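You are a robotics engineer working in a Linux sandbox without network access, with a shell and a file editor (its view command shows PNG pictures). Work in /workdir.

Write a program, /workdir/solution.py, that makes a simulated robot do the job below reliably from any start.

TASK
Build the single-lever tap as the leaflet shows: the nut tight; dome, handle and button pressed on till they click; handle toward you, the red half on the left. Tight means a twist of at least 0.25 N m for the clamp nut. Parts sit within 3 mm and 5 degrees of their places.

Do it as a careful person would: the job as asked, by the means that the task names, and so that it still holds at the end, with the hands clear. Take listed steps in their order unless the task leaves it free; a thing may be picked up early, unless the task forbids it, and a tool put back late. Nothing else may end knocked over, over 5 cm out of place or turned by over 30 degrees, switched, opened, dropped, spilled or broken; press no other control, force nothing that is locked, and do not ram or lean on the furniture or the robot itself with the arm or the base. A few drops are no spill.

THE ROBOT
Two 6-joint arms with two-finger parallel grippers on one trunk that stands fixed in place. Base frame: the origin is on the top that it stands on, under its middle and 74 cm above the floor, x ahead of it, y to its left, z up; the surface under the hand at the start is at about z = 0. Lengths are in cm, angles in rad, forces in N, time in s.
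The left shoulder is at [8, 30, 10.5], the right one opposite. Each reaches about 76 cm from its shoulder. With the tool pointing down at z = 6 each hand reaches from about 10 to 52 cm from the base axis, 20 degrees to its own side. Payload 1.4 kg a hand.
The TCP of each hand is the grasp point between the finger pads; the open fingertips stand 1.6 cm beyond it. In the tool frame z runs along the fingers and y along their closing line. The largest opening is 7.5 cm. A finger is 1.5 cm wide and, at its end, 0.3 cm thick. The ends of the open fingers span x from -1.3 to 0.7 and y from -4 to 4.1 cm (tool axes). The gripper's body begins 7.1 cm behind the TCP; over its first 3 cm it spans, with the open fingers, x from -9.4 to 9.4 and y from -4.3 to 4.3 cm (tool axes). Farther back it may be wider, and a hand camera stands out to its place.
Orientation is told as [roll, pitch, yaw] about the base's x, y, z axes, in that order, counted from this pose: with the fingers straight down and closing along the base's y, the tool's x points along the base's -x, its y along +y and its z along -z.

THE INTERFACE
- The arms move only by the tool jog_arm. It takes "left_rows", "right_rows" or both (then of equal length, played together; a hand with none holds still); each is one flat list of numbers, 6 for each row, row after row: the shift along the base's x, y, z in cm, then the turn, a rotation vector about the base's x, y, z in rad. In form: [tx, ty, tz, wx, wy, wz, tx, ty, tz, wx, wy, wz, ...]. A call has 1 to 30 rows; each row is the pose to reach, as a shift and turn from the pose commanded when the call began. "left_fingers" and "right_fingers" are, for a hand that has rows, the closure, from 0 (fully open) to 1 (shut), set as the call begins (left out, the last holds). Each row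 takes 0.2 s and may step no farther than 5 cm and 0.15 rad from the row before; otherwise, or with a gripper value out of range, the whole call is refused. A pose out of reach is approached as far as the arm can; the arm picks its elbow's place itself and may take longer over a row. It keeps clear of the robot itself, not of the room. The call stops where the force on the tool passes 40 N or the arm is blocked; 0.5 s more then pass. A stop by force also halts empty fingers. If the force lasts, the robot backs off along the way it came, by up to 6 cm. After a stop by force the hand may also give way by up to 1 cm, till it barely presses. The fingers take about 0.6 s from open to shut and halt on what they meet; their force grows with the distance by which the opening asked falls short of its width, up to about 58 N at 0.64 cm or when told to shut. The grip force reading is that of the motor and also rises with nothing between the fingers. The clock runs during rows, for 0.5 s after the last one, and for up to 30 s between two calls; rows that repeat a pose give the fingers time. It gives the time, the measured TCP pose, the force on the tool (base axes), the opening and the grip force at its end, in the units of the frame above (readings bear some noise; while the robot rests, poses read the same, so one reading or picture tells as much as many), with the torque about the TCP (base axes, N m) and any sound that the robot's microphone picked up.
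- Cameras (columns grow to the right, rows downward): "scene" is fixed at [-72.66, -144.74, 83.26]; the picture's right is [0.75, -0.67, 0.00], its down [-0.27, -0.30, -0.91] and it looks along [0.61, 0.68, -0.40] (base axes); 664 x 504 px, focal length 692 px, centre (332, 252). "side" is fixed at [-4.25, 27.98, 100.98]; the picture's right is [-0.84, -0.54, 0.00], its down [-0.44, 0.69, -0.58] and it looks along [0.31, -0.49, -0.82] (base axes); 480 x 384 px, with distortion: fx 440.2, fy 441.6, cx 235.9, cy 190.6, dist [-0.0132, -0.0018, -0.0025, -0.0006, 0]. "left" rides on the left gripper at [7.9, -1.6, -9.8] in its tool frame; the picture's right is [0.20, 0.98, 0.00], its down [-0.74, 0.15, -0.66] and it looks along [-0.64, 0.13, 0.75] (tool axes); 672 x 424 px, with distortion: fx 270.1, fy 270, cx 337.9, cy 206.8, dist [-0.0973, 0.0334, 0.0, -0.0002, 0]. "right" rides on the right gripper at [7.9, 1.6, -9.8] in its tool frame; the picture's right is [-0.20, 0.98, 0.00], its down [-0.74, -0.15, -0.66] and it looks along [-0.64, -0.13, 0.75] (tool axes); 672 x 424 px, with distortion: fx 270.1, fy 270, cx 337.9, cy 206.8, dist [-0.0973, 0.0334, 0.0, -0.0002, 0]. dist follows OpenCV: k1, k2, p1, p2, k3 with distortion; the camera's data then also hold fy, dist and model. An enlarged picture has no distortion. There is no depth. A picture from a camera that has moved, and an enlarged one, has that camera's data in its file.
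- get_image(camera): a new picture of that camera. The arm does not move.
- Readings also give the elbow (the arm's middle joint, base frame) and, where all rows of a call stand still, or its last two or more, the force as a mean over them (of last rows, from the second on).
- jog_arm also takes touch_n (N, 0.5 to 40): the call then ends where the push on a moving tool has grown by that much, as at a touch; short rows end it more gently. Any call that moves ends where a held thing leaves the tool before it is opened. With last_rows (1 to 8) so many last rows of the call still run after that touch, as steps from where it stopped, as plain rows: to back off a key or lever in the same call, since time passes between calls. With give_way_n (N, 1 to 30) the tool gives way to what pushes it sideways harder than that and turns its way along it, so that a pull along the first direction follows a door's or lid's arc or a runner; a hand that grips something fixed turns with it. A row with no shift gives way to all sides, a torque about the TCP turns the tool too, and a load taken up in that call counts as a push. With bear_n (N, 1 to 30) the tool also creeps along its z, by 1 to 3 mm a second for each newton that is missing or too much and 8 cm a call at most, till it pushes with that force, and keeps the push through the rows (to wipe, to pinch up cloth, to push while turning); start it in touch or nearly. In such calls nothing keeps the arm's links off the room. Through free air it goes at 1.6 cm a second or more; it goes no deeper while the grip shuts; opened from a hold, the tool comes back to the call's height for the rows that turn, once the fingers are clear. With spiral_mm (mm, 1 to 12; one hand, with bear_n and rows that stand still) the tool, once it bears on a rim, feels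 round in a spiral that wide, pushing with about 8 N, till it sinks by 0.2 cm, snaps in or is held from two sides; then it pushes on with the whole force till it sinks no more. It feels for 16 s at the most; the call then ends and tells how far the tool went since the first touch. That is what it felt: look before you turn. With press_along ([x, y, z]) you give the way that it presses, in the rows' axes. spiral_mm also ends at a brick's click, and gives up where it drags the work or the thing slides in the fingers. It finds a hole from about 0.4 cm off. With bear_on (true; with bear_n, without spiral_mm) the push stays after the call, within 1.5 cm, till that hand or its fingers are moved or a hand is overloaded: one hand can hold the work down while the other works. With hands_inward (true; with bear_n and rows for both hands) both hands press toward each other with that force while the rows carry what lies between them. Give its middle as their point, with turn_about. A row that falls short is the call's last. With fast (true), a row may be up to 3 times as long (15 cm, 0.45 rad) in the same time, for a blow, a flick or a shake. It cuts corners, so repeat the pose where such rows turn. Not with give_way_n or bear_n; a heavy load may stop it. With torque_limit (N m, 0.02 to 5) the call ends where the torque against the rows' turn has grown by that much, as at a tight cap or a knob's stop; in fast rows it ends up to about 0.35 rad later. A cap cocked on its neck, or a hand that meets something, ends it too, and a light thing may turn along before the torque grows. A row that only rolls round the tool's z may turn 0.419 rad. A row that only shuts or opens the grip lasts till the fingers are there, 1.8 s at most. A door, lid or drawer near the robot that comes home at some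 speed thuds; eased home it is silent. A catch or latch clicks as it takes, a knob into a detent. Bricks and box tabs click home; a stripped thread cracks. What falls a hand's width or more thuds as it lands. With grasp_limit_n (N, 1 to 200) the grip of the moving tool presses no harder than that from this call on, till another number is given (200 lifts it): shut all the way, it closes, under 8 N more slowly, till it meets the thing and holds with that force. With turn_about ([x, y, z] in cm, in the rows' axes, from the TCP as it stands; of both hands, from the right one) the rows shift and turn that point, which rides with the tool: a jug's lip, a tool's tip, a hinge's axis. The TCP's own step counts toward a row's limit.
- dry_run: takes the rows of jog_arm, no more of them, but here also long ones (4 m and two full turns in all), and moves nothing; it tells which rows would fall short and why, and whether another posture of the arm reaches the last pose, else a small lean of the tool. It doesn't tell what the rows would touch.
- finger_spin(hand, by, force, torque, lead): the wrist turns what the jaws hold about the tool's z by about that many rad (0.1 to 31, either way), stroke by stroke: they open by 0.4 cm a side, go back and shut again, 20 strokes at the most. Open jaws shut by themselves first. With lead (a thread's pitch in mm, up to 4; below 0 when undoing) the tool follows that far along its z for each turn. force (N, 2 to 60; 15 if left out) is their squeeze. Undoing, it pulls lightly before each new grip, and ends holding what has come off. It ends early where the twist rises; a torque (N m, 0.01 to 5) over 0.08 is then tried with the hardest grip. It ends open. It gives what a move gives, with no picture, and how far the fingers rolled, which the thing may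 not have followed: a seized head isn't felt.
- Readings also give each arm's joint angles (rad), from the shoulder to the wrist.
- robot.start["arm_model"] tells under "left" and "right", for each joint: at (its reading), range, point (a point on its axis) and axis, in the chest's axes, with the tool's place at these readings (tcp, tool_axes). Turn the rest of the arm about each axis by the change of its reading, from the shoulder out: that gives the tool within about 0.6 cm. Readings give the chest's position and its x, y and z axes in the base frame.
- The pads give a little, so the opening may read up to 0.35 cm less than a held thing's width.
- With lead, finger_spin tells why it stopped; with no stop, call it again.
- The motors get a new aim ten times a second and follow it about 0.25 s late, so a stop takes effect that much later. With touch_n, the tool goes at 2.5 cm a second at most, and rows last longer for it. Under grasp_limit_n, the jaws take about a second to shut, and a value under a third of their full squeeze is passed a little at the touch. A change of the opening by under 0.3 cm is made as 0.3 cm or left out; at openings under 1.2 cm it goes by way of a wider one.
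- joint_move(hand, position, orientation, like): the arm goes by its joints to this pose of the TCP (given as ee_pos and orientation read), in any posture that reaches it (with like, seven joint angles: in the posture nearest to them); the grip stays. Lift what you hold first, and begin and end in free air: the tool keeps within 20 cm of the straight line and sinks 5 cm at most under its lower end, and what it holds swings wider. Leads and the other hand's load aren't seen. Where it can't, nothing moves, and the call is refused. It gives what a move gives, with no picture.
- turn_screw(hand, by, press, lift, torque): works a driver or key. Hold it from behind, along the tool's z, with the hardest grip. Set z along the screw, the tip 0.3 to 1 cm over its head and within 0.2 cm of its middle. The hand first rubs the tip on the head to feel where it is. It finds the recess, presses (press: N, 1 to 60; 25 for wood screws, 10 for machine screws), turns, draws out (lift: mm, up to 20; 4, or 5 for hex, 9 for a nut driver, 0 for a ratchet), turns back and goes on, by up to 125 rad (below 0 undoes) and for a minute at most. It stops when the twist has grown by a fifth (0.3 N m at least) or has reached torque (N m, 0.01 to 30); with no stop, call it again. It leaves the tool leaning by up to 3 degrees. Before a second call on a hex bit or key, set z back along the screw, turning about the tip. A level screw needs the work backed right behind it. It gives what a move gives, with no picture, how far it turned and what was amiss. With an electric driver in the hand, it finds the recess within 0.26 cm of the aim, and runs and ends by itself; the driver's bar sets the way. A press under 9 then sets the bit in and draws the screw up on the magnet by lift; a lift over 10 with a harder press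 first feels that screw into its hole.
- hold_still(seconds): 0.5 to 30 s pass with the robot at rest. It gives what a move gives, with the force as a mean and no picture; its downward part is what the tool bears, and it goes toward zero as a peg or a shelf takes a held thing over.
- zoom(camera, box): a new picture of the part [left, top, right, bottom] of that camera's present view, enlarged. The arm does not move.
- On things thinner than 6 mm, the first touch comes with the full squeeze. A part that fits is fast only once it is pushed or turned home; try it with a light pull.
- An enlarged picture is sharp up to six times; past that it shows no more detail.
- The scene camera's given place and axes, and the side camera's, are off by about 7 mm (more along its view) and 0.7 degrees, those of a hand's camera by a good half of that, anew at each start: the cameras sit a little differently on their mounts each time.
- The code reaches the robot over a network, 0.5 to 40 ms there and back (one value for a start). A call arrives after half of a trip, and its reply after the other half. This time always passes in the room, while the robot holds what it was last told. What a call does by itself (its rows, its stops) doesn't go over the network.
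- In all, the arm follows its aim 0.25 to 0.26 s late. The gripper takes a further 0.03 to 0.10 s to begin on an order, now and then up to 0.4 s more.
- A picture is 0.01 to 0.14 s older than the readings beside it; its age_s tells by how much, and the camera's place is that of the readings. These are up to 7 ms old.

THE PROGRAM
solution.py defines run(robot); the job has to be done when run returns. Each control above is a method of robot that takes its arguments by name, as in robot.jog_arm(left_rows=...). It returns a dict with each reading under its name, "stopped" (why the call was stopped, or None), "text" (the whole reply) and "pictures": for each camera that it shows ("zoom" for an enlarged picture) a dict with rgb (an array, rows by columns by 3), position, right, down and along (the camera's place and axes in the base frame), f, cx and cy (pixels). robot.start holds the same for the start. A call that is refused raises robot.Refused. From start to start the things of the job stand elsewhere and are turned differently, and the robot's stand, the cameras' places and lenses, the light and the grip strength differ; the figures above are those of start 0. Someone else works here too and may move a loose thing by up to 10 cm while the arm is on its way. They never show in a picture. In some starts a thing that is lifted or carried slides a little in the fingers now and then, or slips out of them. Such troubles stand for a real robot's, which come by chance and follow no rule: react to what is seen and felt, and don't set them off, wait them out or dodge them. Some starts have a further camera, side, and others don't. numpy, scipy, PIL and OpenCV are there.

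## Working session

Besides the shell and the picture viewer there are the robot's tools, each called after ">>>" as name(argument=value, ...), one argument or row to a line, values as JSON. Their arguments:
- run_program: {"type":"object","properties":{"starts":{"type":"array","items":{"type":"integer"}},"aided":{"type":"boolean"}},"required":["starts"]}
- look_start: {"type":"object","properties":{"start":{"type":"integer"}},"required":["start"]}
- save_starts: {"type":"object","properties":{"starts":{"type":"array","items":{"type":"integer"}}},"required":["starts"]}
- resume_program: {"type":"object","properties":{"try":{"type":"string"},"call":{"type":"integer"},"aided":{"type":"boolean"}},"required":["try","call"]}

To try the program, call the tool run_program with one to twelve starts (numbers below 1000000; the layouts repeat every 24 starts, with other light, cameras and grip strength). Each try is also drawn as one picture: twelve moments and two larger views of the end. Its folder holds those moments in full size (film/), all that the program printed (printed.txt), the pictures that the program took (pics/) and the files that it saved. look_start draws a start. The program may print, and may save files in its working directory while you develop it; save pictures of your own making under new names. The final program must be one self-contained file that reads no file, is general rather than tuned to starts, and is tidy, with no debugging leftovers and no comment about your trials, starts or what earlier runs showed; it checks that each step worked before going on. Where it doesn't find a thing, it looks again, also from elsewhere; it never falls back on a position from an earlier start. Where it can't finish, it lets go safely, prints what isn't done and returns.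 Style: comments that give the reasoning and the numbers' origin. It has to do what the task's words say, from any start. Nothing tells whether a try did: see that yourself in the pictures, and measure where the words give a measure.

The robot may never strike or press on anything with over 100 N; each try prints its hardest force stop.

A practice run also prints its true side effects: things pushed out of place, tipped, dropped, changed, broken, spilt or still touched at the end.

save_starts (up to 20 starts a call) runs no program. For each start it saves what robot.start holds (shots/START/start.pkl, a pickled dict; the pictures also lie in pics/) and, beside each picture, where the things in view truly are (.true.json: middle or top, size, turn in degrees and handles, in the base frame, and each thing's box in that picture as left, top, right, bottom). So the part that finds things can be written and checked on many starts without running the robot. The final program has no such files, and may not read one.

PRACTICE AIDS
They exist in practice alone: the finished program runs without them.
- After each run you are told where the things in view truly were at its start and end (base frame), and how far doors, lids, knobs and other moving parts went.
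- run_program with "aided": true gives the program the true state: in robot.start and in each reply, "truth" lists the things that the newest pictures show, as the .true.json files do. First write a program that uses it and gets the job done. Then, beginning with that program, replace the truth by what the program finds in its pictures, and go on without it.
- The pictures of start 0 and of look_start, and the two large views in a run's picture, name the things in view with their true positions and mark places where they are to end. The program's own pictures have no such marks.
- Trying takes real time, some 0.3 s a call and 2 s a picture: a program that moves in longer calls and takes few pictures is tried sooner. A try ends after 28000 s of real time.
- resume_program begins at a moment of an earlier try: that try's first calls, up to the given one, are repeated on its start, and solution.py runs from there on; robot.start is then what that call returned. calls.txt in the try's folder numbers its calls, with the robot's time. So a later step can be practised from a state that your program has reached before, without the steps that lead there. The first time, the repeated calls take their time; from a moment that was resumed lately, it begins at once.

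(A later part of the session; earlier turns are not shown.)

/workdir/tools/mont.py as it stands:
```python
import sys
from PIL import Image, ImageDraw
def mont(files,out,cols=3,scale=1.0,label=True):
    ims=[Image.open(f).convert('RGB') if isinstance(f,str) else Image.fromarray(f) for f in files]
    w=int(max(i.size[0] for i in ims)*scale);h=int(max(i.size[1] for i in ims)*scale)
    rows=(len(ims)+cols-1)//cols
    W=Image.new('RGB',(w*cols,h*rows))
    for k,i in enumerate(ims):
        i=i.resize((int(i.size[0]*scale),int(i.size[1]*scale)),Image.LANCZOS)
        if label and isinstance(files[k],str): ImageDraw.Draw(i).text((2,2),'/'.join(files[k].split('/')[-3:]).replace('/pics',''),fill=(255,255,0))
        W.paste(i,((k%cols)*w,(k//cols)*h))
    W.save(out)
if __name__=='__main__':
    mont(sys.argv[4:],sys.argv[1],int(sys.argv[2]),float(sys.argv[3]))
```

```bash
cd /workdir && cp /tmp/final_c21c.py solution.py; for s in 8047 7015 8071 8095; do echo "== $s"; grep -v "TEXT jog_arm stops so far" runs/060_start$s/out.txt | sed -n '/GRIP/,$p' | grep -E "GRIP|gripped|margin|SET OUT|located|true|TRUE|plan |place|steady|FETCH" | awk '{k=$3 $4 $5 $6 $7} k!=p{print} {p=k}' | cut -c1-170 | head -34; done; awk '$2>640' runs/058_start8047/calls.txt | tr '\n' ';' | cut -c1-900
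python - <<'EOF'
import sys,glob
sys.path.insert(0,'tools')
from mont import mont
fs=[f for f in sorted(glob.glob('runs/058_start8047/pics/*.png'),key=lambda f:int(f.split('/')[-1].split('_')[0])) if 405<=int(f.split('/')[-1].split('_')[0])<=425 and 'scene' not in f]
print([f.split('/')[-1] for f in fs]); mont(fs[:12],'/tmp/m.png',4,0.5)
EOF
```

```text
== 8047
[49 60s] GRIP dome right cost 0.6 VIA lean 0.95 open 7.1 at [ 66.93 -51.97] target 
[51 65s]   steady [-0.05  0.03 -0.11 -0.07  0.13  0.05]
[52 65s] located dome off 0.15 [ 66.84 -51.96   0.  ]
[52 65s]    TRUE dome cover [66.8, -51.8, 1.8] yaw -165.0 tilt 0 [0.0, 3.6]
[53 68s]   steady [ 0.07  0.08 -0.03  0.21  0.01  0.09]
[54 72s]   steady [-0.01  0.05  0.03  0.01  0.09  0.1 ]
[55 73s] gripped True 5.21 58.8 [-0.34  0.9   1.13  0.21  1.57  0.  ] [-0.01  0.    0.14  0.    0.09  0.1 ]
[56 77s]   steady [-0.12  0.03 -0.24  0.23  0.63  0.01]
[57 77s]    TRUE dome cover [65.5, -51.3, 6.5] yaw -165.0 tilt 1 [4.7, 8.3]
[57 77s] margin -0.3003700703017509
[58 81s]   steady [-0.26  0.07 -0.72  0.34  0.56  0.11]
[59 85s]   steady [-0.2   0.06 -0.23  0.09  0.36 -0.13]
[60 88s]   steady [ 0.13  0.04  0.03 -0.06 -0.55  0.1 ]
[63 97s] SET OUT [ 72.18 -53.79   0.  ]
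[63 97s]    TRUE dome cover [72.1, -53.7, 1.8] yaw -166.0 tilt 0 [0.0, 3.6]
[63 97s] plan dome right cost inf final lean 0.30 open 7.3 at [ 72.18 -53.79] target [0.   0.   8.62 0.  ]
[66 102s] located dome off 0.44 [ 72.61 -53.8    0.02]
[66 102s]    TRUE dome cover [72.1, -53.7, 1.8] yaw -166.0 tilt 0 [0.0, 3.6]
[66 102s] plan dome right cost inf final lean 0.30 open 7.3 at [ 72.61 -53.8 ] target [0.   0.   8.62 0.  ]
[69 104s] located dome off 0.14 [ 72.25 -53.77  -0.  ]
[69 104s]    TRUE dome cover [72.1, -53.7, 1.8] yaw -166.0 tilt 0 [0.0, 3.6]
[69 104s] plan dome right cost inf final lean 0.30 open 7.3 at [ 72.25 -53.77] target [0.   0.   8.62 0.  ]
[72 107s] located dome off 0.26 [ 72.48 -53.67   0.  ]
[72 107s]    TRUE dome cover [72.1, -53.7, 1.8] yaw -166.0 tilt 0 [0.0, 3.6]
[72 107s] plan dome right cost inf final lean 0.30 open 7.3 at [ 72.48 -53.67] target [0.   0.   8.62 0.  ]
[75 109s] located dome off 0.07 [ 72.22 -53.75  -0.  ]
[75 109s]    TRUE dome cover [72.1, -53.7, 1.8] yaw -166.0 tilt 0 [0.0, 3.6]
[75 109s] plan dome right cost inf final lean 0.30 open 7.3 at [ 72.22 -53.75] target [0.   0.   8.62 0.  ]
[78 112s] located dome off 0.62 [ 71.18 -53.08  -0.01]
[78 112s]    TRUE dome cover [72.1, -53.7, 1.8] yaw -166.0 tilt 0 [0.0, 3.6]
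[78 112s] plan dome right cost 19.4 VIA lean 0.98 open 7.1 at [ 71.18 -53.08] target 
[78 112s] GRIP dome right cost 19.4 VIA lean 0.98 open 7.1 at [ 71.18 -53.08] target 
[80 121s]   steady [ 0.45 -0.12  1.23 -0.61 -1.5  -0.06]
[81 121s] located dome off 1.08 [ 71.96 -53.83   0.  ]
== 7015
[45 48s] GRIP dome right cost 0.6 VIA lean 0.95 open 7.1 at [ 66.66 -51.92] target 
[47 54s]   steady [ 0.07  0.13 -0.02  0.02  0.21 -0.04]
[48 54s] located dome off 0.32 [ 66.83 -51.8    0.  ]
[48 54s]    TRUE dome cover [66.8, -51.8, 1.8] yaw -165.0 tilt 0 [0.0, 3.6]
[49 58s]   steady [-0.16 -0.08 -0.15  0.16  0.05  0.05]
[50 60s]   steady [ 0.1  -0.07  0.21 -0.12 -0.18  0.02]
[51 63s]   steady [-0.14  0.09 -0.07 -0.05  0.21  0.02]
[52 66s]   steady [-0.    0.03 -0.05  0.09 -0.03  0.02]
[53 68s] gripped True 5.28 60.2 [-0.38  0.91  1.13  0.21  1.4  -0.13] [ 0.05 -0.01  0.05 -0.02 -0.18  0.04]
[54 71s]   steady [-0.12  0.04 -0.51  0.32  0.74 -0.17]
[55 71s]    TRUE dome cover [65.6, -51.2, 6.3] yaw -165.0 tilt 1 [4.4, 8.1]
[55 71s] margin -0.3225468573321606
[56 75s]   steady [-0.12  0.04  0.58 -0.36 -1.13  0.04]
[57 79s]   steady [-0.7   0.11 -1.63  0.62  1.9   0.04]
[58 82s]   steady [-0.07  0.15  0.06 -0.23 -0.56  0.08]
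[61 90s] SET OUT [ 72.05 -53.54   0.  ]
[61 90s]    TRUE dome cover [72.3, -53.6, 1.8] yaw -165.0 tilt 0 [0.0, 3.6]
[61 90s] plan dome right cost inf final lean 0.30 open 7.3 at [ 72.05 -53.54] target [0.   0.   8.62 0.  ]
[64 94s] located dome off 0.17 [ 72.45 -53.47   0.01]
[64 94s]    TRUE dome cover [72.3, -53.6, 1.8] yaw -165.0 tilt 0 [0.0, 3.6]
[64 94s] plan dome right cost inf final lean 0.30 open 7.3 at [ 72.45 -53.47] target [0.   0.   8.62 0.  ]
[67 96s] located dome off 0.11 [ 72.3  -53.66  -0.01]
[67 96s]    TRUE dome cover [72.3, -53.6, 1.8] yaw -165.0 tilt 0 [0.0, 3.6]
[67 96s] plan dome right cost inf final lean 0.30 open 7.3 at [ 72.3  -53.66] target [0.   0.   8.62 0.  ]
[70 99s] located dome off 0.04 [ 72.39 -53.78   0.  ]
[70 99s]    TRUE dome cover [72.3, -53.6, 1.8] yaw -165.0 tilt 0 [0.0, 3.6]
[70 99s] plan dome right cost inf final lean 0.30 open 7.3 at [ 72.39 -53.78] target [0.   0.   8.62 0.  ]
[73 101s] located dome off 0.02 [ 72.38 -53.77   0.  ]
[73 101s]    TRUE dome cover [72.3, -53.6, 1.8] yaw -165.0 tilt 0 [0.0, 3.6]
[73 101s] plan dome right cost inf final lean 0.30 open 7.3 at [ 72.38 -53.77] target [0.   0.   8.62 0.  ]
[76 104s] located dome off 0.05 [ 72.37 -53.73   0.  ]
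[76 104s]    TRUE dome cover [72.3, -53.6, 1.8] yaw -165.0 tilt 0 [0.0, 3.6]
[76 104s] plan dome right cost inf final lean 0.30 open 7.3 at [ 72.37 -53.73] target [0.   0.   8.62 0.  ]
[79 106s] located dome off 0.18 [ 72.44 -53.59   0.  ]
== 8071
[58 65s] GRIP dome right cost 0.6 VIA lean 0.95 open 7.1 at [ 66.81 -51.56] target 
[60 71s]   steady [-0.02 -0.03  0.15 -0.01  0.08 -0.18]
[61 71s] located dome off 0.31 [ 66.87 -51.87   0.01]
[61 71s]    TRUE dome cover [66.8, -51.8, 1.8] yaw -165.0 tilt 0 [0.0, 3.6]
[62 74s]   steady [-0.04  0.02 -0.51  0.    0.26  0.09]
[63 77s]   steady [-0.01  0.09  0.08  0.17  0.15  0.03]
[64 80s]   steady [-0.11 -0.13  0.58  0.02 -0.25  0.03]
[65 83s]   steady [ 0.16  0.16 -0.12 -0.15  0.11  0.06]
[66 86s]   steady [-0.07 -0.08 -0.18  0.15  0.14  0.03]
[67 87s] gripped True 5.2 59.9 [-0.35  0.91  1.14  0.2   1.53 -0.03] [-0.04  0.01 -0.16  0.04  0.05  0.05]
[68 91s]   steady [-0.13  0.1  -0.61  0.47  0.8  -0.01]
[69 91s]    TRUE dome cover [65.5, -51.4, 6.1] yaw -165.0 tilt 1 [4.3, 8.0]
[69 91s] margin -0.3065633857166803
[70 95s]   steady [ 0.14  0.11  2.04 -0.94 -2.34  0.05]
[71 99s]   steady [ 1.43 -0.74  5.69 -3.14 -8.21 -0.25]
[72 100s]   steady [ 0.34 -0.25  1.9  -1.03 -2.53 -0.17]
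[75 108s] SET OUT [ 72.47 -54.01   0.  ]
[75 108s]    TRUE dome cover [72.7, -54.2, 1.8] yaw -165.0 tilt 0 [0.0, 3.6]
[75 108s] plan dome right cost inf final lean 0.30 open 7.3 at [ 72.47 -54.01] target [0.   0.   8.62 0.  ]
[78 113s] located dome off 0.12 [ 73.1  -53.94   0.01]
[78 113s]    TRUE dome cover [72.7, -54.2, 1.8] yaw -165.0 tilt 0 [0.0, 3.6]
[78 113s] plan dome right cost inf final lean 0.30 open 7.3 at [ 73.1  -53.94] target [0.   0.   8.62 0.  ]
[81 116s] located dome off 0.32 [ 72.88 -54.17   0.01]
[81 116s]    TRUE dome cover [72.7, -54.2, 1.8] yaw -165.0 tilt 0 [0.0, 3.6]
[81 116s] plan dome right cost inf final lean 0.30 open 7.3 at [ 72.88 -54.17] target [0.   0.   8.62 0.  ]
[84 118s] located dome off 0.01 [ 72.86 -54.19   0.  ]
[84 118s]    TRUE dome cover [72.7, -54.2, 1.8] yaw -165.0 tilt 0 [0.0, 3.6]
[84 118s] plan dome right cost inf final lean 0.30 open 7.3 at [ 72.86 -54.19] target [0.   0.   8.62 0.  ]
[87 120s] located dome off 0.05 [ 72.88 -54.16   0.01]
[87 120s]    TRUE dome cover [72.7, -54.2, 1.8] yaw -165.0 tilt 0 [0.0, 3.6]
[87 120s] plan dome right cost inf final lean 0.30 open 7.3 at [ 72.88 -54.16] target [0.   0.   8.62 0.  ]
[90 123s] located dome off 0.05 [ 72.89 -54.11   0.01]
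[90 123s]    TRUE dome cover [72.7, -54.2, 1.8] yaw -165.0 tilt 0 [0.0, 3.6]
[90 123s] plan dome right cost inf final lean 0.30 open 7.3 at [ 72.89 -54.11] target [0.   0.   8.62 0.  ]
== 8095
[62 74s] GRIP dome right cost 0.6 VIA lean 0.95 open 7.1 at [ 66.9  -52.03] target 
[64 79s]   steady [-0.11 -0.02 -0.08 -0.04  0.09  0.08]
[65 79s] located dome off 0.15 [ 66.91 -51.88  -0.  ]
[65 79s]    TRUE dome cover [66.8, -51.8, 1.8] yaw -165.0 tilt 0 [0.0, 3.6]
[66 82s]   steady [-0.04  0.1  -0.08  0.35  0.13 -0.14]
[67 86s]   steady [ 0.15  0.08  0.27  0.08 -0.07 -0.07]
[68 88s]   steady [-0.14 -0.03 -0.39 -0.04  0.26  0.09]
[69 91s]   steady [ 0.09 -0.03  0.3  -0.06 -0.15  0.07]
[70 94s]   steady [-0.01 -0.02 -0.19  0.08  0.05 -0.12]
[71 95s] gripped True 5.21 59.6 [-0.36  0.91  1.14  0.2   1.48 -0.07] [-0.01  0.   -0.19  0.14  0.04 -0.03]
[72 99s]   steady [-0.27  0.03 -0.49  0.14  0.84 -0.03]
[73 99s]    TRUE dome cover [65.4, -51.3, 6.3] yaw -165.0 tilt 1 [4.5, 8.2]
[73 99s] margin -0.3064494217056162
[74 103s]   steady [ 0.11  0.1   0.66 -0.04 -1.01 -0.04]
[75 106s]   steady [-0.17  0.03 -0.87  0.15  0.73 -0.02]
[76 108s]   steady [-0.6   0.45  0.72 -0.49  1.36  0.38]
[79 116s] SET OUT [ 71.44 -53.28   0.  ]
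[79 116s]    TRUE dome cover [70.8, -53.2, 1.8] yaw -163.0 tilt 0 [0.0, 3.6]
[79 116s] plan dome right cost 15.5 VIA lean 0.98 open 7.3 at [ 71.44 -53.28] target 
[82 126s] located dome off 0.07 [ 70.96 -53.38   0.  ]
[82 126s]    TRUE dome cover [70.8, -53.2, 1.8] yaw -163.0 tilt 0 [0.0, 3.6]
[82 126s] plan dome right cost 12.6 VIA lean 0.95 open 7.1 at [ 70.96 -53.38] target 
[82 126s] GRIP dome right cost 12.6 VIA lean 0.95 open 7.1 at [ 70.96 -53.38] target 
[84 134s]   steady [ 0.19  0.12  0.49 -0.69 -0.71  0.25]
[85 134s] located dome off 0.16 [ 71.09 -53.29   0.01]
[85 134s]    TRUE dome cover [70.8, -53.2, 1.8] yaw -163.0 tilt 0 [0.0, 3.6]
[86 137s]   steady [-0.31 -0.04 -0.59  0.14  0.73 -0.15]
[87 140s]   steady [ 0.08 -0.01  0.13  0.2  -0.29 -0.01]
[88 144s]   steady [ 0.15  0.    0.42  0.02 -0.53  0.13]
[89 146s]   steady [-0.09 -0.19 -0.09  0.11  0.27 -0.28]
[90 149s]   steady [ 0.16  0.18 -0.   -0.08 -0.09  0.2 ]
[91 150s] gripped True 5.21 60.1 [-0.35  1.2   0.58  0.47  1.5  -0.06] [ 0.06 -0.02 -0.   -0.05  0.02  0.25]
[91 150s]    TRUE dome cover [70.9, -52.9, 1.8] yaw -162.0 tilt 0 [0.0, 3.6]
[92 154s]   steady [-0.26 -0.12 -0.24  0.13  0.54  0.11]
362 663.8 s jog_arm;363 663.8 s get_image;364 664.6 s zoom;365 669.4 s jog_arm;366 671.9 s jog_arm;367 672.0 s zoom;368 672.2 s get_image;369 673.7 s zoom;370 673.9 s zoom;371 678.6 s jog_arm;372 678.6 s get_image;373 679.3 s zoom;374 683.7 s jog_arm;375 683.7 s get_image;376 684.5 s zoom;377 688.8 s jog_arm;378 688.8 s get_image;379 689.6 s zoom;380 694.2 s jog_arm;381 694.2 s get_image;382 694.9 s zoom;383 699.5 s jog_arm;384 699.6 s get_image;385 700.4 s zoom;386 704.9 s jog_arm;387 704.9 s get_image;388 705.8 s zoom;389 710.2 s jog_arm;390 710.2 s get_image;391 711.1 s zoom;392 715.1 s jog_arm;393 715.1 s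 get_image;394 715.9 s zoom;395 720.8 s jog_arm;
['407_zoom.png', '410_right.png', '411_zoom.png', '414_zoom.png', '415_right.png', '416_zoom.png', '417_zoom.png', '419_right.png', '420_zoom.png', '422_right.png', '423_zoom.png', '425_right.png']
```

View /tmp/m.png

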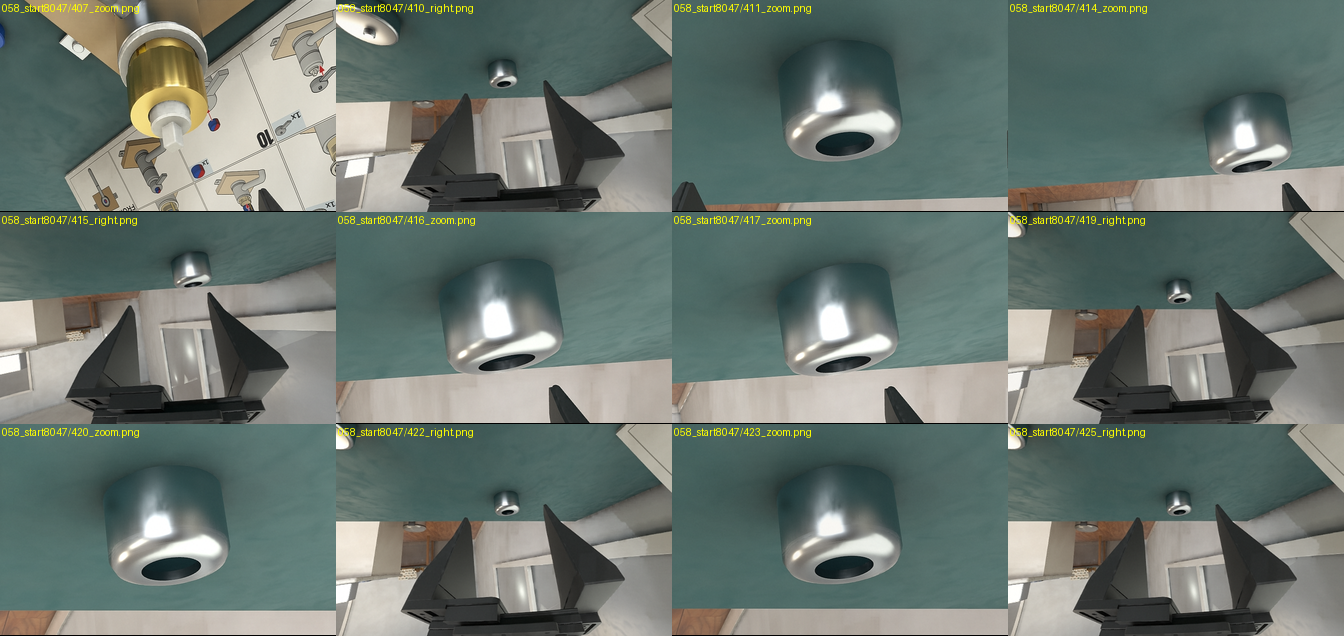

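```bash
cd /workdir; cmp solution.py /tmp/final_c21c.py && echo same; wc solution.py; python -c "import ast;ast.parse(open('solution.py').read());print('ok')"; grep -nE "open\(|np\.load|imread|pickle|truth|imwrite|savez" solution.py | head; ls; ls tries 2>/dev/null | tail -5
```

```text
same
  3012  20661 152824 solution.py
ok
exp
flips.json
forget.txt
out.txt
pics
runs
shots
solution.py
src
src_ctx6
start0
tools
```

```bash
cd /workdir; grep -niE "\b(trial|trials|tries|start [0-9]|starts|earlier run|debug|TODO|XXX|layout|seed|practice|aided)\b" solution.py | head -30; echo ---; python -m pyflakes solution.py 2>&1 | head; ls runs | tail -4; ls runs/059* | head -30
```

```text
267:        starts = np.cumsum([0] + [len(p[0]) for p in pieces])
269:        self.quads = Q = np.concatenate([p[1] + s for p, s in zip(pieces, starts)])
276:        piece_of = np.repeat(np.arange(len(pieces)), np.diff(starts))
661:    starts = [(fit.T, prior) for fit, prior in slid[:keep]] + [(slid[0][1],) * 2] * (doubt < 40)
662:    fits = [refine([view], shape, T, covariance, (10, 7, 5, 3, 2), others, prior) for T, prior in starts]
1238:        round. Each fit starts from how the part was gripped, or lay after its last slide, so that the
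2246:def survey(cell, wanted, tries):
2250:    for count in range(tries):
2684:        A picture tells least about distance, so later tries are a little nearer to the camera or farther.
2856:    The task allows 5 degrees. The aim is 2, which leaves room for the picture's errors, or 4 after many tries.
---
python3.13: No module named pyflakes
060_start7015
060_start8047
060_start8071
060_start8095
runs/059_start8047:
calls.txt
film
film.png
pics
printed.txt
solution.py

runs/059_start8052:
calls.txt
film
film.png
pics
printed.txt
solution.py

runs/059_start8053:
calls.txt
film
film.png
pics
printed.txt
solution.py

runs/059_start8054:
calls.txt
film
film.png
pics
printed.txt
```

```bash
cd /workdir; sed -n 1,60p solution.py; echo ...; tail -90 solution.py
```

```text
"""Builds the single-lever tap in the leaflet's order: base ring, glide ring, spout, glide ring,
cartridge, clamp nut, dome, handle, button.

The fits have about 1 mm of play, but the arms' readings are off by some millimetres and degrees. So all
is measured with the hands' cameras, by fitting the edges of a thing's mesh to a picture, and each fit
also tells a filter more about the arms' errors. A held part is led onto the tap by pictures that show both.

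A step is done when its part is seen to sit home, and the nut has been felt tight or the click heard.
A part that was moved, or has slipped from the fingers, is searched for and taken anew.

Lengths are in cm, angles in rad, forces in N. A pose is a 4 x 4 matrix, in base axes unless told otherwise.
"""
import contextlib
import functools
import itertools
import math

import cv2
import numpy as np
from scipy.spatial import cKDTree
from scipy.spatial.transform import Rotation

UP = np.array([0.0, 0.0, 1.0])
# Tool axes with the fingers straight down, as the robot's description gives them.
TOOL_DOWN = np.diag([-1.0, 1.0, -1.0])


# ---------------------------------------------------------------- rigid poses
def rot(v):
    return Rotation.from_rotvec(v).as_matrix()


def rotvec(R):
    return Rotation.from_matrix(R).as_rotvec()


def pose(R=None, p=(0, 0, 0)):
    T = np.eye(4)
    if R is not None:
        T[:3, :3] = R
    T[:3, 3] = p
    return T


def flat_pose(x, y, z=0.0, yaw=0.0):
    return pose(rot([0, 0, yaw]), (x, y, z))


def inv(T):
    return pose(T[:3, :3].T, -T[:3, :3].T @ T[:3, 3])


def apply(T, P):
    return np.asarray(P, float) @ T[:3, :3].T + T[:3, 3]


def shifted(T, d):
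    return pose(T[:3, :3], T[:3, 3] + d)


...
    # The button should be in line with both the tap and the handle, so it takes half of the handle's error.
    yaw = yaw_of(cell.stack[cell.step_for("handle").thing]) / 2 if step.kind == "button" else 0.0
    if step.thing in cell.stack:
        if sits_home(cell, step) and step.secured:
            return True
        if step.thing in cell.stack:
            target = step.home(yaw if step.part.keyed else yaw_of(cell.stack[step.thing]))
            plan = take(cell, lambda: plan_on_tap(cell, step, target, swivel=False), step.whim)
            fitting = Fitting(cell, step, plan)
            if fitting.height > step.halt + 0.25:
                fitting.slide_on(fitting.height)
            fitting.finish()
        return False
    spout = cell.step_for("spout")
    if spout.thing in cell.stack:
        make_room(cell, step, spout)
    elif step is not spout:
        confirm_spout(cell, step, spout)
        uncover(cell, step, spout)
    plan = take(cell, lambda: best_plan(cell, step), step.whim)
    step.thing = plan.thing
    lift(cell, plan.arm)
    if plan.target is None:
        put_down(cell, plan.arm)
        step.whim += 0.2
    else:
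        plan.target = flat_pose(0, 0, 0, yaw) @ plan.target
        fitting = Fitting(cell, step, plan)
        fitting.approach()
        fitting.slide_on(step.part.entry)
        fitting.finish()
    return False


def persist(cell, step, action):
    """Repeats an action till it reports success, and mends what goes wrong on the way."""
    step.whim = 0.0
    for _ in range(16):
        try:
            recover(cell)
            if action(cell, step):
                return True
        except Setback as setback:
            print(f"{step.kind}: {setback}")
            step.whim += 0.5
            if step.whim > 4:
                break
    return False


def build(cell):
    """Does the job; gives what isn't done."""
    wake_up(cell)
    survey(cell, cell.things, 12)
    if not cell.tap_found or not cell.leaflet.sure:
        return ["the tap's body or the leaflet, which tells its front, wasn't found; nothing is built"]
    cell.disturbed = True
    spout = cell.step_for("spout")
    for number, step in enumerate(cell.steps):
        if step.kind == "handle":
            # Later the lever is in the way of a hand that swivels the spout.
            persist(cell, spout, straighten)
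        if not persist(cell, step, advance):
            return [f"the {later.kind} isn't fitted" for later in cell.steps[number:]]
    persist(cell, spout, straighten)
    # What has clicked is fast, and isn't forced round.
    return [f"the {step.kind} sits askew" for step in cell.steps
            if step.part.keyed and abs(yaw_of(cell.stack[step.thing])) > math.radians(5)]


def withdraw(cell):
    """Puts down whatever is still held, and takes both hands away from the work."""
    for _ in range(3):
        try:
            recover(cell)
            for arm in cell.arms:
                park(arm)
            return
        except Setback as setback:
            print(f"withdrawing: {setback}")


def run(robot):
    cell = Cell(robot)
    try:
        undone = build(cell)
    except Setback as setback:
        undone = [f"the work couldn't begin: {setback}"]
    withdraw(cell)
    print("Not done: " + "; ".join(undone) + "." if undone else "The tap is built.")
```

>>> run_program(
  starts=[8063,8064,8065,8066,8067,8068,8069,8070,8072,8073,8074,8075],
)

```text
start 8063: the program ran to its end; ended at 887 s after 480 calls; force stops 0; side effects: none; picture: runs/061_start8063/film.png
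truly, at the start (base frame, cm): base ring middle [27.2, -9.1, 0.6], turned 55.0 degrees; glide ring middle [18.7, 26.1, 1.8], turned 37.0 degrees; tap spout middle [43.3, 27.3, 3.3], turned 6.0 degrees; tap cartridge middle [38.8, -27.1, 3.0], turned -70.0 degrees; clamp nut middle [46.2, -21.9, 1.3], turned 71.0 degrees; dome cover middle [29.7, -22.5, 1.8], turned 137.0 degrees; tap handle middle [51.5, -36.9, 1.7], turned -3.0 degrees; red and blue button middle [51.8, -15.3, 0.5], turned 8.0 degrees; peg board middle [46.1, 20.9, 2.9], turned -92.0 degrees; ribbed board middle [21.4, 22.6, 0.8], turned -53.0 degrees; single-lever tap leaflet middle [65.6, -4.0, 13.3], turned -87.0 degrees
truly, at the end (base frame, cm): base ring middle [37.0, -5.5, 2.3], turned 44.0 degrees; glide ring middle [37.0, -5.5, 8.4], turned -22.0 degrees; tap spout middle [29.4, -5.6, 7.7], turned -89.0 degrees; glide ring middle [37.0, -5.4, 3.1], turned 8.0 degrees; tap cartridge middle [36.8, -5.5, 11.0], turned -90.0 degrees; clamp nut middle [37.0, -5.5, 10.5], turned 45.0 degrees; dome cover middle [37.0, -5.5, 10.4], turned 158.0 degrees; tap handle middle [33.8, -5.5, 14.4], turned -90.0 degrees; red and blue button middle [36.9, -5.5, 15.2], turned -90.0 degrees; ribbed board middle [21.4, 22.6, 0.8], turned -53.0 degrees
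spout: the fingers didn't shut on the spout
spout: the spout isn't where it was
The tap is built.

start 8064: the program ran to its end; ended at 1031 s after 506 calls; force stops 0; side effects: none; picture: runs/061_start8064/film.png
truly, at the start (base frame, cm): base ring middle [28.4, -24.1, 0.6], turned -95.0 degrees; glide ring middle [18.0, 5.1, 1.8], turned -12.0 degrees; tap spout middle [48.3, 15.0, 2.0], turned 94.0 degrees; glide ring middle [16.1, -3.7, 1.8], turned -12.0 degrees; tap cartridge middle [57.5, -49.3, 3.0], turned 61.0 degrees; clamp nut middle [22.6, -35.9, 1.3], turned -31.0 degrees; dome cover middle [25.8, -64.2, 1.8], turned 6.0 degrees; tap handle middle [27.0, -46.1, 1.7], turned 131.0 degrees; red and blue button middle [41.3, -34.2, 0.5], turned -99.0 degrees; single-lever tap leaflet middle [60.0, -20.2, 13.3], turned -88.0 degrees; peg board middle [41.2, 4.9, 2.9], turned -96.0 degrees; ribbed board middle [17.0, 0.7, 0.8], turned -102.0 degrees
truly, at the end (base frame, cm): base ring middle [37.0, -25.5, 2.3], turned -82.0 degrees; glide ring middle [37.1, -25.5, 3.1], turned -135.0 degrees; tap spout middle [29.4, -25.5, 7.7], turned -90.0 degrees; glide ring middle [37.0, -25.5, 8.4], turned -157.0 degrees; tap cartridge middle [36.8, -25.5, 11.0], turned -89.0 degrees; clamp nut middle [37.0, -25.5, 10.5], turned -63.0 degrees; dome cover middle [37.0, -25.5, 10.4], turned 86.0 degrees; tap handle middle [33.8, -25.5, 14.4], turned -91.0 degrees; red and blue button middle [36.9, -25.5, 15.2], turned -90.0 degrees
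button: the fingers didn't shut on the button
The tap is built.

start 8065: the program ran to its end; ended at 947 s after 506 calls; force stops 0; side effects: none; picture: runs/061_start8065/film.png
truly, at the start (base frame, cm): base ring middle [22.2, 22.4, 0.6], turned -46.0 degrees; glide ring middle [24.4, 47.5, 1.8], turned -25.0 degrees; tap spout middle [48.9, 24.3, 2.6], turned 6.0 degrees; glide ring middle [20.6, 39.4, 1.8], turned -25.0 degrees; tap cartridge middle [47.5, -21.3, 3.0], turned 175.0 degrees; clamp nut middle [49.7, -0.3, 1.3], turned 81.0 degrees; dome cover middle [16.2, -2.0, 1.8], turned 102.0 degrees; tap handle middle [39.4, -5.4, 1.7], turned -14.0 degrees; red and blue button middle [44.6, 16.9, 0.5], turned 9.0 degrees; peg board middle [47.7, 47.8, 2.9], turned -102.0 degrees; ribbed board middle [22.5, 43.5, 0.8], turned -115.0 degrees; single-lever tap leaflet middle [65.8, 13.1, 13.3], turned -90.0 degrees
truly, at the end (base frame, cm): base ring middle [37.0, 14.5, 2.3], turned -14.0 degrees; glide ring middle [37.0, 14.5, 3.1], turned -52.0 degrees; tap spout middle [29.4, 14.5, 7.7], turned -90.0 degrees; glide ring middle [37.0, 14.5, 8.3], turned -45.0 degrees; tap cartridge middle [36.9, 14.5, 11.0], turned -90.0 degrees; clamp nut middle [37.0, 14.5, 10.5], turned 65.0 degrees; dome cover middle [37.0, 14.5, 10.4], turned 150.0 degrees; tap handle middle [33.9, 14.5, 14.4], turned -90.0 degrees; red and blue button middle [37.0, 14.5, 15.2], turned -90.0 degrees; ribbed board middle [22.5, 43.5, 0.8], turned -115.0 degrees; peg board middle [47.7, 47.8, 2.9], turned -102.0 degrees
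The tap is built.

start 8066: the program ran to its end; ended at 990 s after 526 calls; force stops 0; side effects: none; picture: runs/061_start8066/film.png
truly, at the start (base frame, cm): base ring middle [25.0, 32.8, 0.6], turned -165.0 degrees; glide ring middle [50.7, 51.9, 1.8], turned -25.0 degrees; tap spout middle [64.7, 36.3, 5.8], turned 145.0 degrees; glide ring middle [46.8, 43.8, 1.8], turned -25.0 degrees; tap cartridge middle [30.0, -9.3, 3.0], turned 42.0 degrees; clamp nut middle [38.3, 8.0, 1.3], turned -78.0 degrees; dome cover middle [21.2, 16.6, 1.8], turned 29.0 degrees; tap handle middle [50.3, 21.9, 1.7], turned -174.0 degrees; red and blue button middle [24.0, -0.9, 0.5], turned -22.0 degrees; ribbed board middle [48.7, 47.8, 0.8], turned -115.0 degrees; peg board middle [64.1, 35.4, 2.9], turned -125.0 degrees; single-lever tap leaflet middle [56.2, 0.8, 13.3], turned -137.0 degrees
truly, at the end (base frame, cm): base ring middle [36.5, 19.4, 2.3], turned -150.0 degrees; glide ring middle [36.4, 19.4, 8.3], turned -60.0 degrees; tap spout middle [31.0, 24.8, 7.7], turned -135.0 degrees; glide ring middle [36.5, 19.4, 3.1], turned -45.0 degrees; tap cartridge middle [36.2, 19.6, 11.0], turned -135.0 degrees; clamp nut middle [36.4, 19.4, 10.5], turned -88.0 degrees; dome cover middle [36.4, 19.4, 10.4], turned 15.0 degrees; tap handle middle [34.2, 21.7, 14.4], turned -136.0 degrees; red and blue button middle [36.3, 19.5, 15.2], turned -135.0 degrees; ribbed board middle [48.7, 47.8, 0.8], turned -115.0 degrees; single-lever tap leaflet middle [56.2, 0.8, 13.3], turned -137.0 degrees
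base ring: stopped in row 9 (left hand): the held thing left the tool; the commanded pose is now the measured one
The tap is built.

start 8067: the program ran to its end; ended at 1014 s after 531 calls; force stops 0; side effects: none; picture: runs/061_start8067/film.png
truly, at the start (base frame, cm): base ring middle [34.1, 34.5, 0.6], turned 62.0 degrees; glide ring middle [57.6, 48.4, 1.8], turned -39.0 degrees; tap spout middle [64.4, 37.4, 5.8], turned 142.0 degrees; glide ring middle [52.0, 41.4, 1.8], turned -39.0 degrees; tap cartridge middle [43.8, 15.3, 3.0], turned 77.0 degrees; clamp nut middle [16.3, -5.4, 1.3], turned 47.0 degrees; dome cover middle [26.8, 27.0, 1.8], turned 170.0 degrees; tap handle middle [24.8, 6.1, 1.7], turned -155.0 degrees; red and blue button middle [16.7, 11.0, 0.5], turned -135.0 degrees; ribbed board middle [54.8, 44.9, 0.8], turned -129.0 degrees; peg board middle [63.7, 36.5, 2.9], turned -128.0 degrees; single-lever tap leaflet middle [52.3, -1.5, 13.3], turned -132.0 degrees
truly, at the end (base frame, cm): base ring middle [36.4, 19.5, 2.3], turned 46.0 degrees; glide ring middle [36.4, 19.4, 8.4], turned -61.0 degrees; tap spout middle [31.0, 24.9, 7.7], turned -135.0 degrees; glide ring middle [36.4, 19.4, 3.1], turned -36.0 degrees; tap cartridge middle [36.2, 19.6, 11.0], turned -135.0 degrees; clamp nut middle [36.4, 19.4, 10.5], turned 78.0 degrees; dome cover middle [36.4, 19.4, 10.4], turned 120.0 degrees; tap handle middle [34.2, 21.7, 14.4], turned -135.0 degrees; red and blue button middle [36.4, 19.5, 15.2], turned -135.0 degrees; single-lever tap leaflet middle [52.3, -1.5, 13.3], turned -132.0 degrees
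The tap is built.

start 8068: the program ran to its end; ended at 909 s after 483 calls; force stops 0; side effects: none; picture: runs/061_start8068/film.png
truly, at the start (base frame, cm): base ring middle [41.0, 35.4, 0.6], turned -45.0 degrees; glide ring middle [46.5, 56.2, 1.8], turned -31.0 degrees; tap spout middle [40.4, 33.7, 2.3], turned 143.0 degrees; glide ring middle [41.8, 48.4, 1.8], turned -31.0 degrees; tap cartridge middle [49.2, 19.5, 3.0], turned 69.0 degrees; clamp nut middle [19.5, 12.8, 1.3], turned -163.0 degrees; dome cover middle [26.1, -1.1, 1.8], turned 112.0 degrees; tap handle middle [42.1, 10.0, 1.7], turned -43.0 degrees; red and blue button middle [32.2, 10.1, 0.5], turned -65.0 degrees; peg board middle [62.6, 35.7, 2.9], turned -135.0 degrees; ribbed board middle [44.1, 52.3, 0.8], turned -121.0 degrees; single-lever tap leaflet middle [50.9, -5.2, 13.3], turned -136.0 degrees
truly, at the end (base frame, cm): base ring middle [36.4, 19.5, 2.3], turned -75.0 degrees; glide ring middle [36.4, 19.4, 8.4], turned -59.0 degrees; tap spout middle [31.0, 24.8, 7.7], turned -135.0 degrees; glide ring middle [36.4, 19.4, 3.1], turned -45.0 degrees; tap cartridge middle [36.2, 19.6, 11.0], turned -136.0 degrees; clamp nut middle [36.4, 19.4, 10.5], turned -125.0 degrees; dome cover middle [36.4, 19.4, 10.4], turned 159.0 degrees; tap handle middle [34.2, 21.7, 14.4], turned -135.0 degrees; red and blue button middle [36.4, 19.5, 15.2], turned -135.0 degrees; single-lever tap leaflet middle [50.9, -5.2, 13.3], turned -136.0 degrees; ribbed board middle [44.1, 52.3, 0.8], turned -121.0 degrees
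The tap is built.

start 8069: the program ran to its end; ended at 979 s after 519 calls; force stops 0; side effects: none; picture: runs/061_start8069/film.png
truly, at the start (base frame, cm): base ring middle [25.4, -7.8, 0.6], turned -132.0 degrees; glide ring middle [18.1, 22.8, 1.8], turned -8.0 degrees; tap spout middle [55.9, 37.5, 2.0], turned 167.0 degrees; glide ring middle [16.8, 13.9, 1.8], turned -8.0 degrees; tap cartridge middle [37.3, -36.0, 3.0], turned 142.0 degrees; clamp nut middle [32.6, -22.1, 1.3], turned -57.0 degrees; dome cover middle [44.7, -20.9, 1.8], turned -33.0 degrees; tap handle middle [48.5, 5.2, 1.7], turned -58.0 degrees; red and blue button middle [31.3, -15.9, 0.5], turned -98.0 degrees; peg board middle [50.2, 25.4, 2.9], turned -90.0 degrees; ribbed board middle [17.5, 18.4, 0.8], turned -98.0 degrees; single-lever tap leaflet middle [66.4, -7.6, 13.3], turned -91.0 degrees
truly, at the end (base frame, cm): base ring middle [37.0, -5.5, 2.3], turned -142.0 degrees; glide ring middle [37.0, -5.5, 8.3], turned -118.0 degrees; tap spout middle [29.4, -5.4, 7.7], turned -90.0 degrees; glide ring middle [37.0, -5.5, 3.1], turned -38.0 degrees; tap cartridge middle [36.8, -5.5, 11.0], turned -90.0 degrees; clamp nut middle [37.0, -5.5, 10.5], turned -53.0 degrees; dome cover middle [37.0, -5.5, 10.4], turned -7.0 degrees; tap handle middle [33.9, -5.4, 14.4], turned -91.0 degrees; red and blue button middle [37.0, -5.5, 15.2], turned -90.0 degrees; ribbed board middle [17.5, 18.4, 0.8], turned -98.0 degrees
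button: stopped in row 12 (right hand): the held thing left the tool; the commanded pose is now the measured one
The tap is built.

start 8070: the program ran to its end; ended at 791 s after 436 calls; force stops 0; side effects: none; picture: runs/061_start8070/film.png
truly, at the start (base frame, cm): base ring middle [26.6, 37.3, 0.6], turned 148.0 degrees; glide ring middle [33.1, 58.0, 1.8], turned -6.0 degrees; tap spout middle [21.1, 57.1, 2.6], turned -178.0 degrees; glide ring middle [32.1, 49.0, 1.8], turned -6.0 degrees; tap cartridge middle [14.4, 1.3, 3.0], turned 159.0 degrees; clamp nut middle [25.7, 19.0, 1.3], turned -61.0 degrees; dome cover middle [30.1, -10.7, 1.8], turned -155.0 degrees; tap handle middle [47.5, 21.8, 1.7], turned -73.0 degrees; red and blue button middle [41.6, -7.2, 0.5], turned 12.0 degrees; peg board middle [44.0, 54.5, 2.9], turned -90.0 degrees; ribbed board middle [32.6, 53.5, 0.8], turned -96.0 degrees; single-lever tap leaflet middle [66.2, 12.8, 13.3], turned -91.0 degrees
truly, at the end (base frame, cm): base ring middle [37.0, 24.5, 2.3], turned 120.0 degrees; glide ring middle [37.0, 24.5, 8.3], turned -20.0 degrees; tap spout middle [29.4, 24.5, 7.7], turned -90.0 degrees; glide ring middle [37.0, 24.5, 3.1], turned -30.0 degrees; tap cartridge middle [36.8, 24.5, 11.0], turned -90.0 degrees; clamp nut middle [37.0, 24.5, 10.5], turned -13.0 degrees; dome cover middle [37.0, 24.5, 10.4], turned -108.0 degrees; tap handle middle [33.8, 24.5, 14.4], turned -90.0 degrees; red and blue button middle [36.9, 24.5, 15.2], turned -89.0 degrees; ribbed board middle [32.6, 53.5, 0.8], turned -96.0 degrees; peg board middle [44.0, 54.5, 2.9], turned -90.0 degrees
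The tap is built.

start 8072: the program ran to its end; ended at 1035 s after 557 calls; force stops 0; side effects: none; picture: runs/061_start8072/film.png
truly, at the start (base frame, cm): base ring middle [52.1, 20.3, 0.6], turned 135.0 degrees; glide ring middle [38.5, 51.0, 1.8], turned -16.0 degrees; tap spout middle [65.6, 30.3, 2.6], turned -61.0 degrees; glide ring middle [36.0, 42.4, 1.8], turned -16.0 degrees; tap cartridge middle [25.8, 5.4, 3.0], turned 69.0 degrees; clamp nut middle [43.3, 14.4, 1.3], turned 148.0 degrees; dome cover middle [15.8, 13.6, 1.8], turned 6.0 degrees; tap handle middle [38.5, 30.3, 1.7], turned -41.0 degrees; red and blue button middle [18.1, -7.2, 0.5], turned -168.0 degrees; ribbed board middle [37.3, 46.7, 0.8], turned -106.0 degrees; peg board middle [65.7, 34.7, 2.9], turned -128.0 degrees; single-lever tap leaflet middle [54.0, -1.5, 13.3], turned -136.0 degrees
truly, at the end (base frame, cm): base ring middle [36.4, 19.5, 2.3], turned 68.0 degrees; glide ring middle [36.4, 19.4, 8.4], turned -61.0 degrees; tap spout middle [31.0, 24.8, 7.7], turned -135.0 degrees; glide ring middle [36.5, 19.4, 3.1], turned -44.0 degrees; tap cartridge middle [36.3, 19.5, 11.0], turned -135.0 degrees; clamp nut middle [36.4, 19.4, 10.5], turned -177.0 degrees; dome cover middle [36.4, 19.4, 10.4], turned 7.0 degrees; tap handle middle [34.3, 21.7, 14.4], turned -135.0 degrees; red and blue button middle [36.5, 19.4, 15.2], turned -135.0 degrees; ribbed board middle [37.3, 46.7, 0.8], turned -106.0 degrees; single-lever tap leaflet middle [54.0, -1.5, 13.3], turned -136.0 degrees
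base ring: the fingers didn't shut on the base ring
spout: stopped in row 10 (left hand): the held thing left the tool; the commanded pose is now the measured one
handle: stopped in row 7 (left hand): the held thing left the tool; the commanded pose is now the measured one
The tap is built.

start 8073: the program ran to its end; ended at 994 s after 532 calls; force stops 0; side effects: none; picture: runs/061_start8073/film.png
truly, at the start (base frame, cm): base ring middle [46.7, 13.2, 0.6], turned -161.0 degrees; glide ring middle [41.0, 53.4, 1.8], turned -12.0 degrees; tap spout middle [55.7, 31.9, 5.8], turned 152.0 degrees; glide ring middle [39.0, 44.6, 1.8], turned -12.0 degrees; tap cartridge middle [22.3, 28.7, 3.0], turned 20.0 degrees; clamp nut middle [22.6, -4.4, 1.3], turned -67.0 degrees; dome cover middle [35.4, -0.6, 1.8], turned 173.0 degrees; tap handle middle [27.7, 8.6, 1.7], turned 68.0 degrees; red and blue button middle [41.0, 7.1, 0.5], turned -89.0 degrees; ribbed board middle [40.0, 49.0, 0.8], turned -102.0 degrees; single-lever tap leaflet middle [60.5, 1.7, 13.3], turned -135.0 degrees; peg board middle [55.2, 30.9, 2.9], turned -118.0 degrees
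truly, at the end (base frame, cm): base ring middle [36.4, 19.5, 2.3], turned 175.0 degrees; glide ring middle [36.4, 19.4, 8.4], turned -70.0 degrees; tap spout middle [31.0, 24.9, 7.7], turned -135.0 degrees; glide ring middle [36.5, 19.4, 3.1], turned -65.0 degrees; tap cartridge middle [36.3, 19.5, 11.0], turned -135.0 degrees; clamp nut middle [36.4, 19.4, 10.5], turned -39.0 degrees; dome cover middle [36.4, 19.4, 10.4], turned -152.0 degrees; tap handle middle [34.2, 21.7, 14.4], turned -136.0 degrees; red and blue button middle [36.4, 19.4, 15.2], turned -135.0 degrees; ribbed board middle [40.0, 49.0, 0.8], turned -102.0 degrees
handle: the handle isn't where it was
The tap is built.

start 8074: the program ran to its end; ended at 783 s after 439 calls; force stops 0; side effects: none; picture: runs/061_start8074/film.png
truly, at the start (base frame, cm): base ring middle [18.5, 9.9, 0.6], turned 125.0 degrees; glide ring middle [28.7, 19.2, 1.8], turned 1.0 degrees; tap spout middle [48.9, 29.4, 3.2], turned -121.0 degrees; glide ring middle [28.8, 10.2, 1.8], turned 1.0 degrees; tap cartridge middle [23.2, -31.2, 3.0], turned 135.0 degrees; clamp nut middle [53.5, -35.9, 1.3], turned -8.0 degrees; dome cover middle [34.7, -31.1, 1.8], turned 92.0 degrees; tap handle middle [45.1, -14.5, 1.7], turned -17.0 degrees; red and blue button middle [28.2, -14.8, 0.5], turned -109.0 degrees; peg board middle [42.3, 31.6, 2.9], turned -105.0 degrees; ribbed board middle [28.7, 14.7, 0.8], turned -89.0 degrees; single-lever tap leaflet middle [63.3, -4.2, 13.3], turned -85.0 degrees
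truly, at the end (base frame, cm): base ring middle [37.0, -5.5, 2.3], turned 90.0 degrees; glide ring middle [37.0, -5.4, 8.4], turned -15.0 degrees; tap spout middle [29.4, -5.4, 7.7], turned -91.0 degrees; glide ring middle [37.1, -5.5, 3.1], turned 15.0 degrees; tap cartridge middle [36.8, -5.5, 11.0], turned -90.0 degrees; clamp nut middle [37.0, -5.5, 10.5], turned 24.0 degrees; dome cover middle [37.0, -5.5, 10.4], turned 139.0 degrees; tap handle middle [33.8, -5.6, 14.4], turned -90.0 degrees; red and blue button middle [36.9, -5.5, 15.2], turned -90.0 degrees; peg board middle [42.3, 31.6, 2.9], turned -105.0 degrees; ribbed board middle [28.7, 14.7, 0.8], turned -89.0 degrees
The tap is built.

start 8075: the program ran to its end; ended at 1014 s after 515 calls; force stops 0; side effects: none; picture: runs/061_start8075/film.png
truly, at the start (base frame, cm): base ring middle [33.1, 23.6, 0.6], turned -166.0 degrees; glide ring middle [23.4, 9.3, 1.8], turned -3.0 degrees; tap spout middle [45.3, 9.1, 5.8], turned -180.0 degrees; glide ring middle [22.9, 0.3, 1.8], turned -3.0 degrees; tap cartridge middle [24.1, -11.1, 3.0], turned -106.0 degrees; clamp nut middle [17.3, -20.9, 1.3], turned 121.0 degrees; dome cover middle [35.3, -47.1, 1.8], turned 104.0 degrees; tap handle middle [36.4, -32.2, 1.7], turned -29.0 degrees; red and blue button middle [25.3, -30.8, 0.5], turned -167.0 degrees; single-lever tap leaflet middle [58.7, -26.6, 13.3], turned -96.0 degrees; peg board middle [45.3, 8.0, 2.9], turned -90.0 degrees; ribbed board middle [23.1, 4.8, 0.8], turned -93.0 degrees
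truly, at the end (base frame, cm): base ring middle [37.0, -15.5, 2.3], turned 150.0 degrees; glide ring middle [37.0, -15.5, 8.3], turned -15.0 degrees; tap spout middle [29.4, -15.4, 7.7], turned -91.0 degrees; glide ring middle [37.1, -15.5, 3.1], turned 10.0 degrees; tap cartridge middle [36.8, -15.5, 11.0], turned -89.0 degrees; clamp nut middle [37.0, -15.5, 10.5], turned 136.0 degrees; dome cover middle [37.0, -15.5, 10.4], turned 160.0 degrees; tap handle middle [33.8, -15.5, 14.4], turned -90.0 degrees; red and blue button middle [36.9, -15.5, 15.2], turned -90.0 degrees
The tap is built.
```

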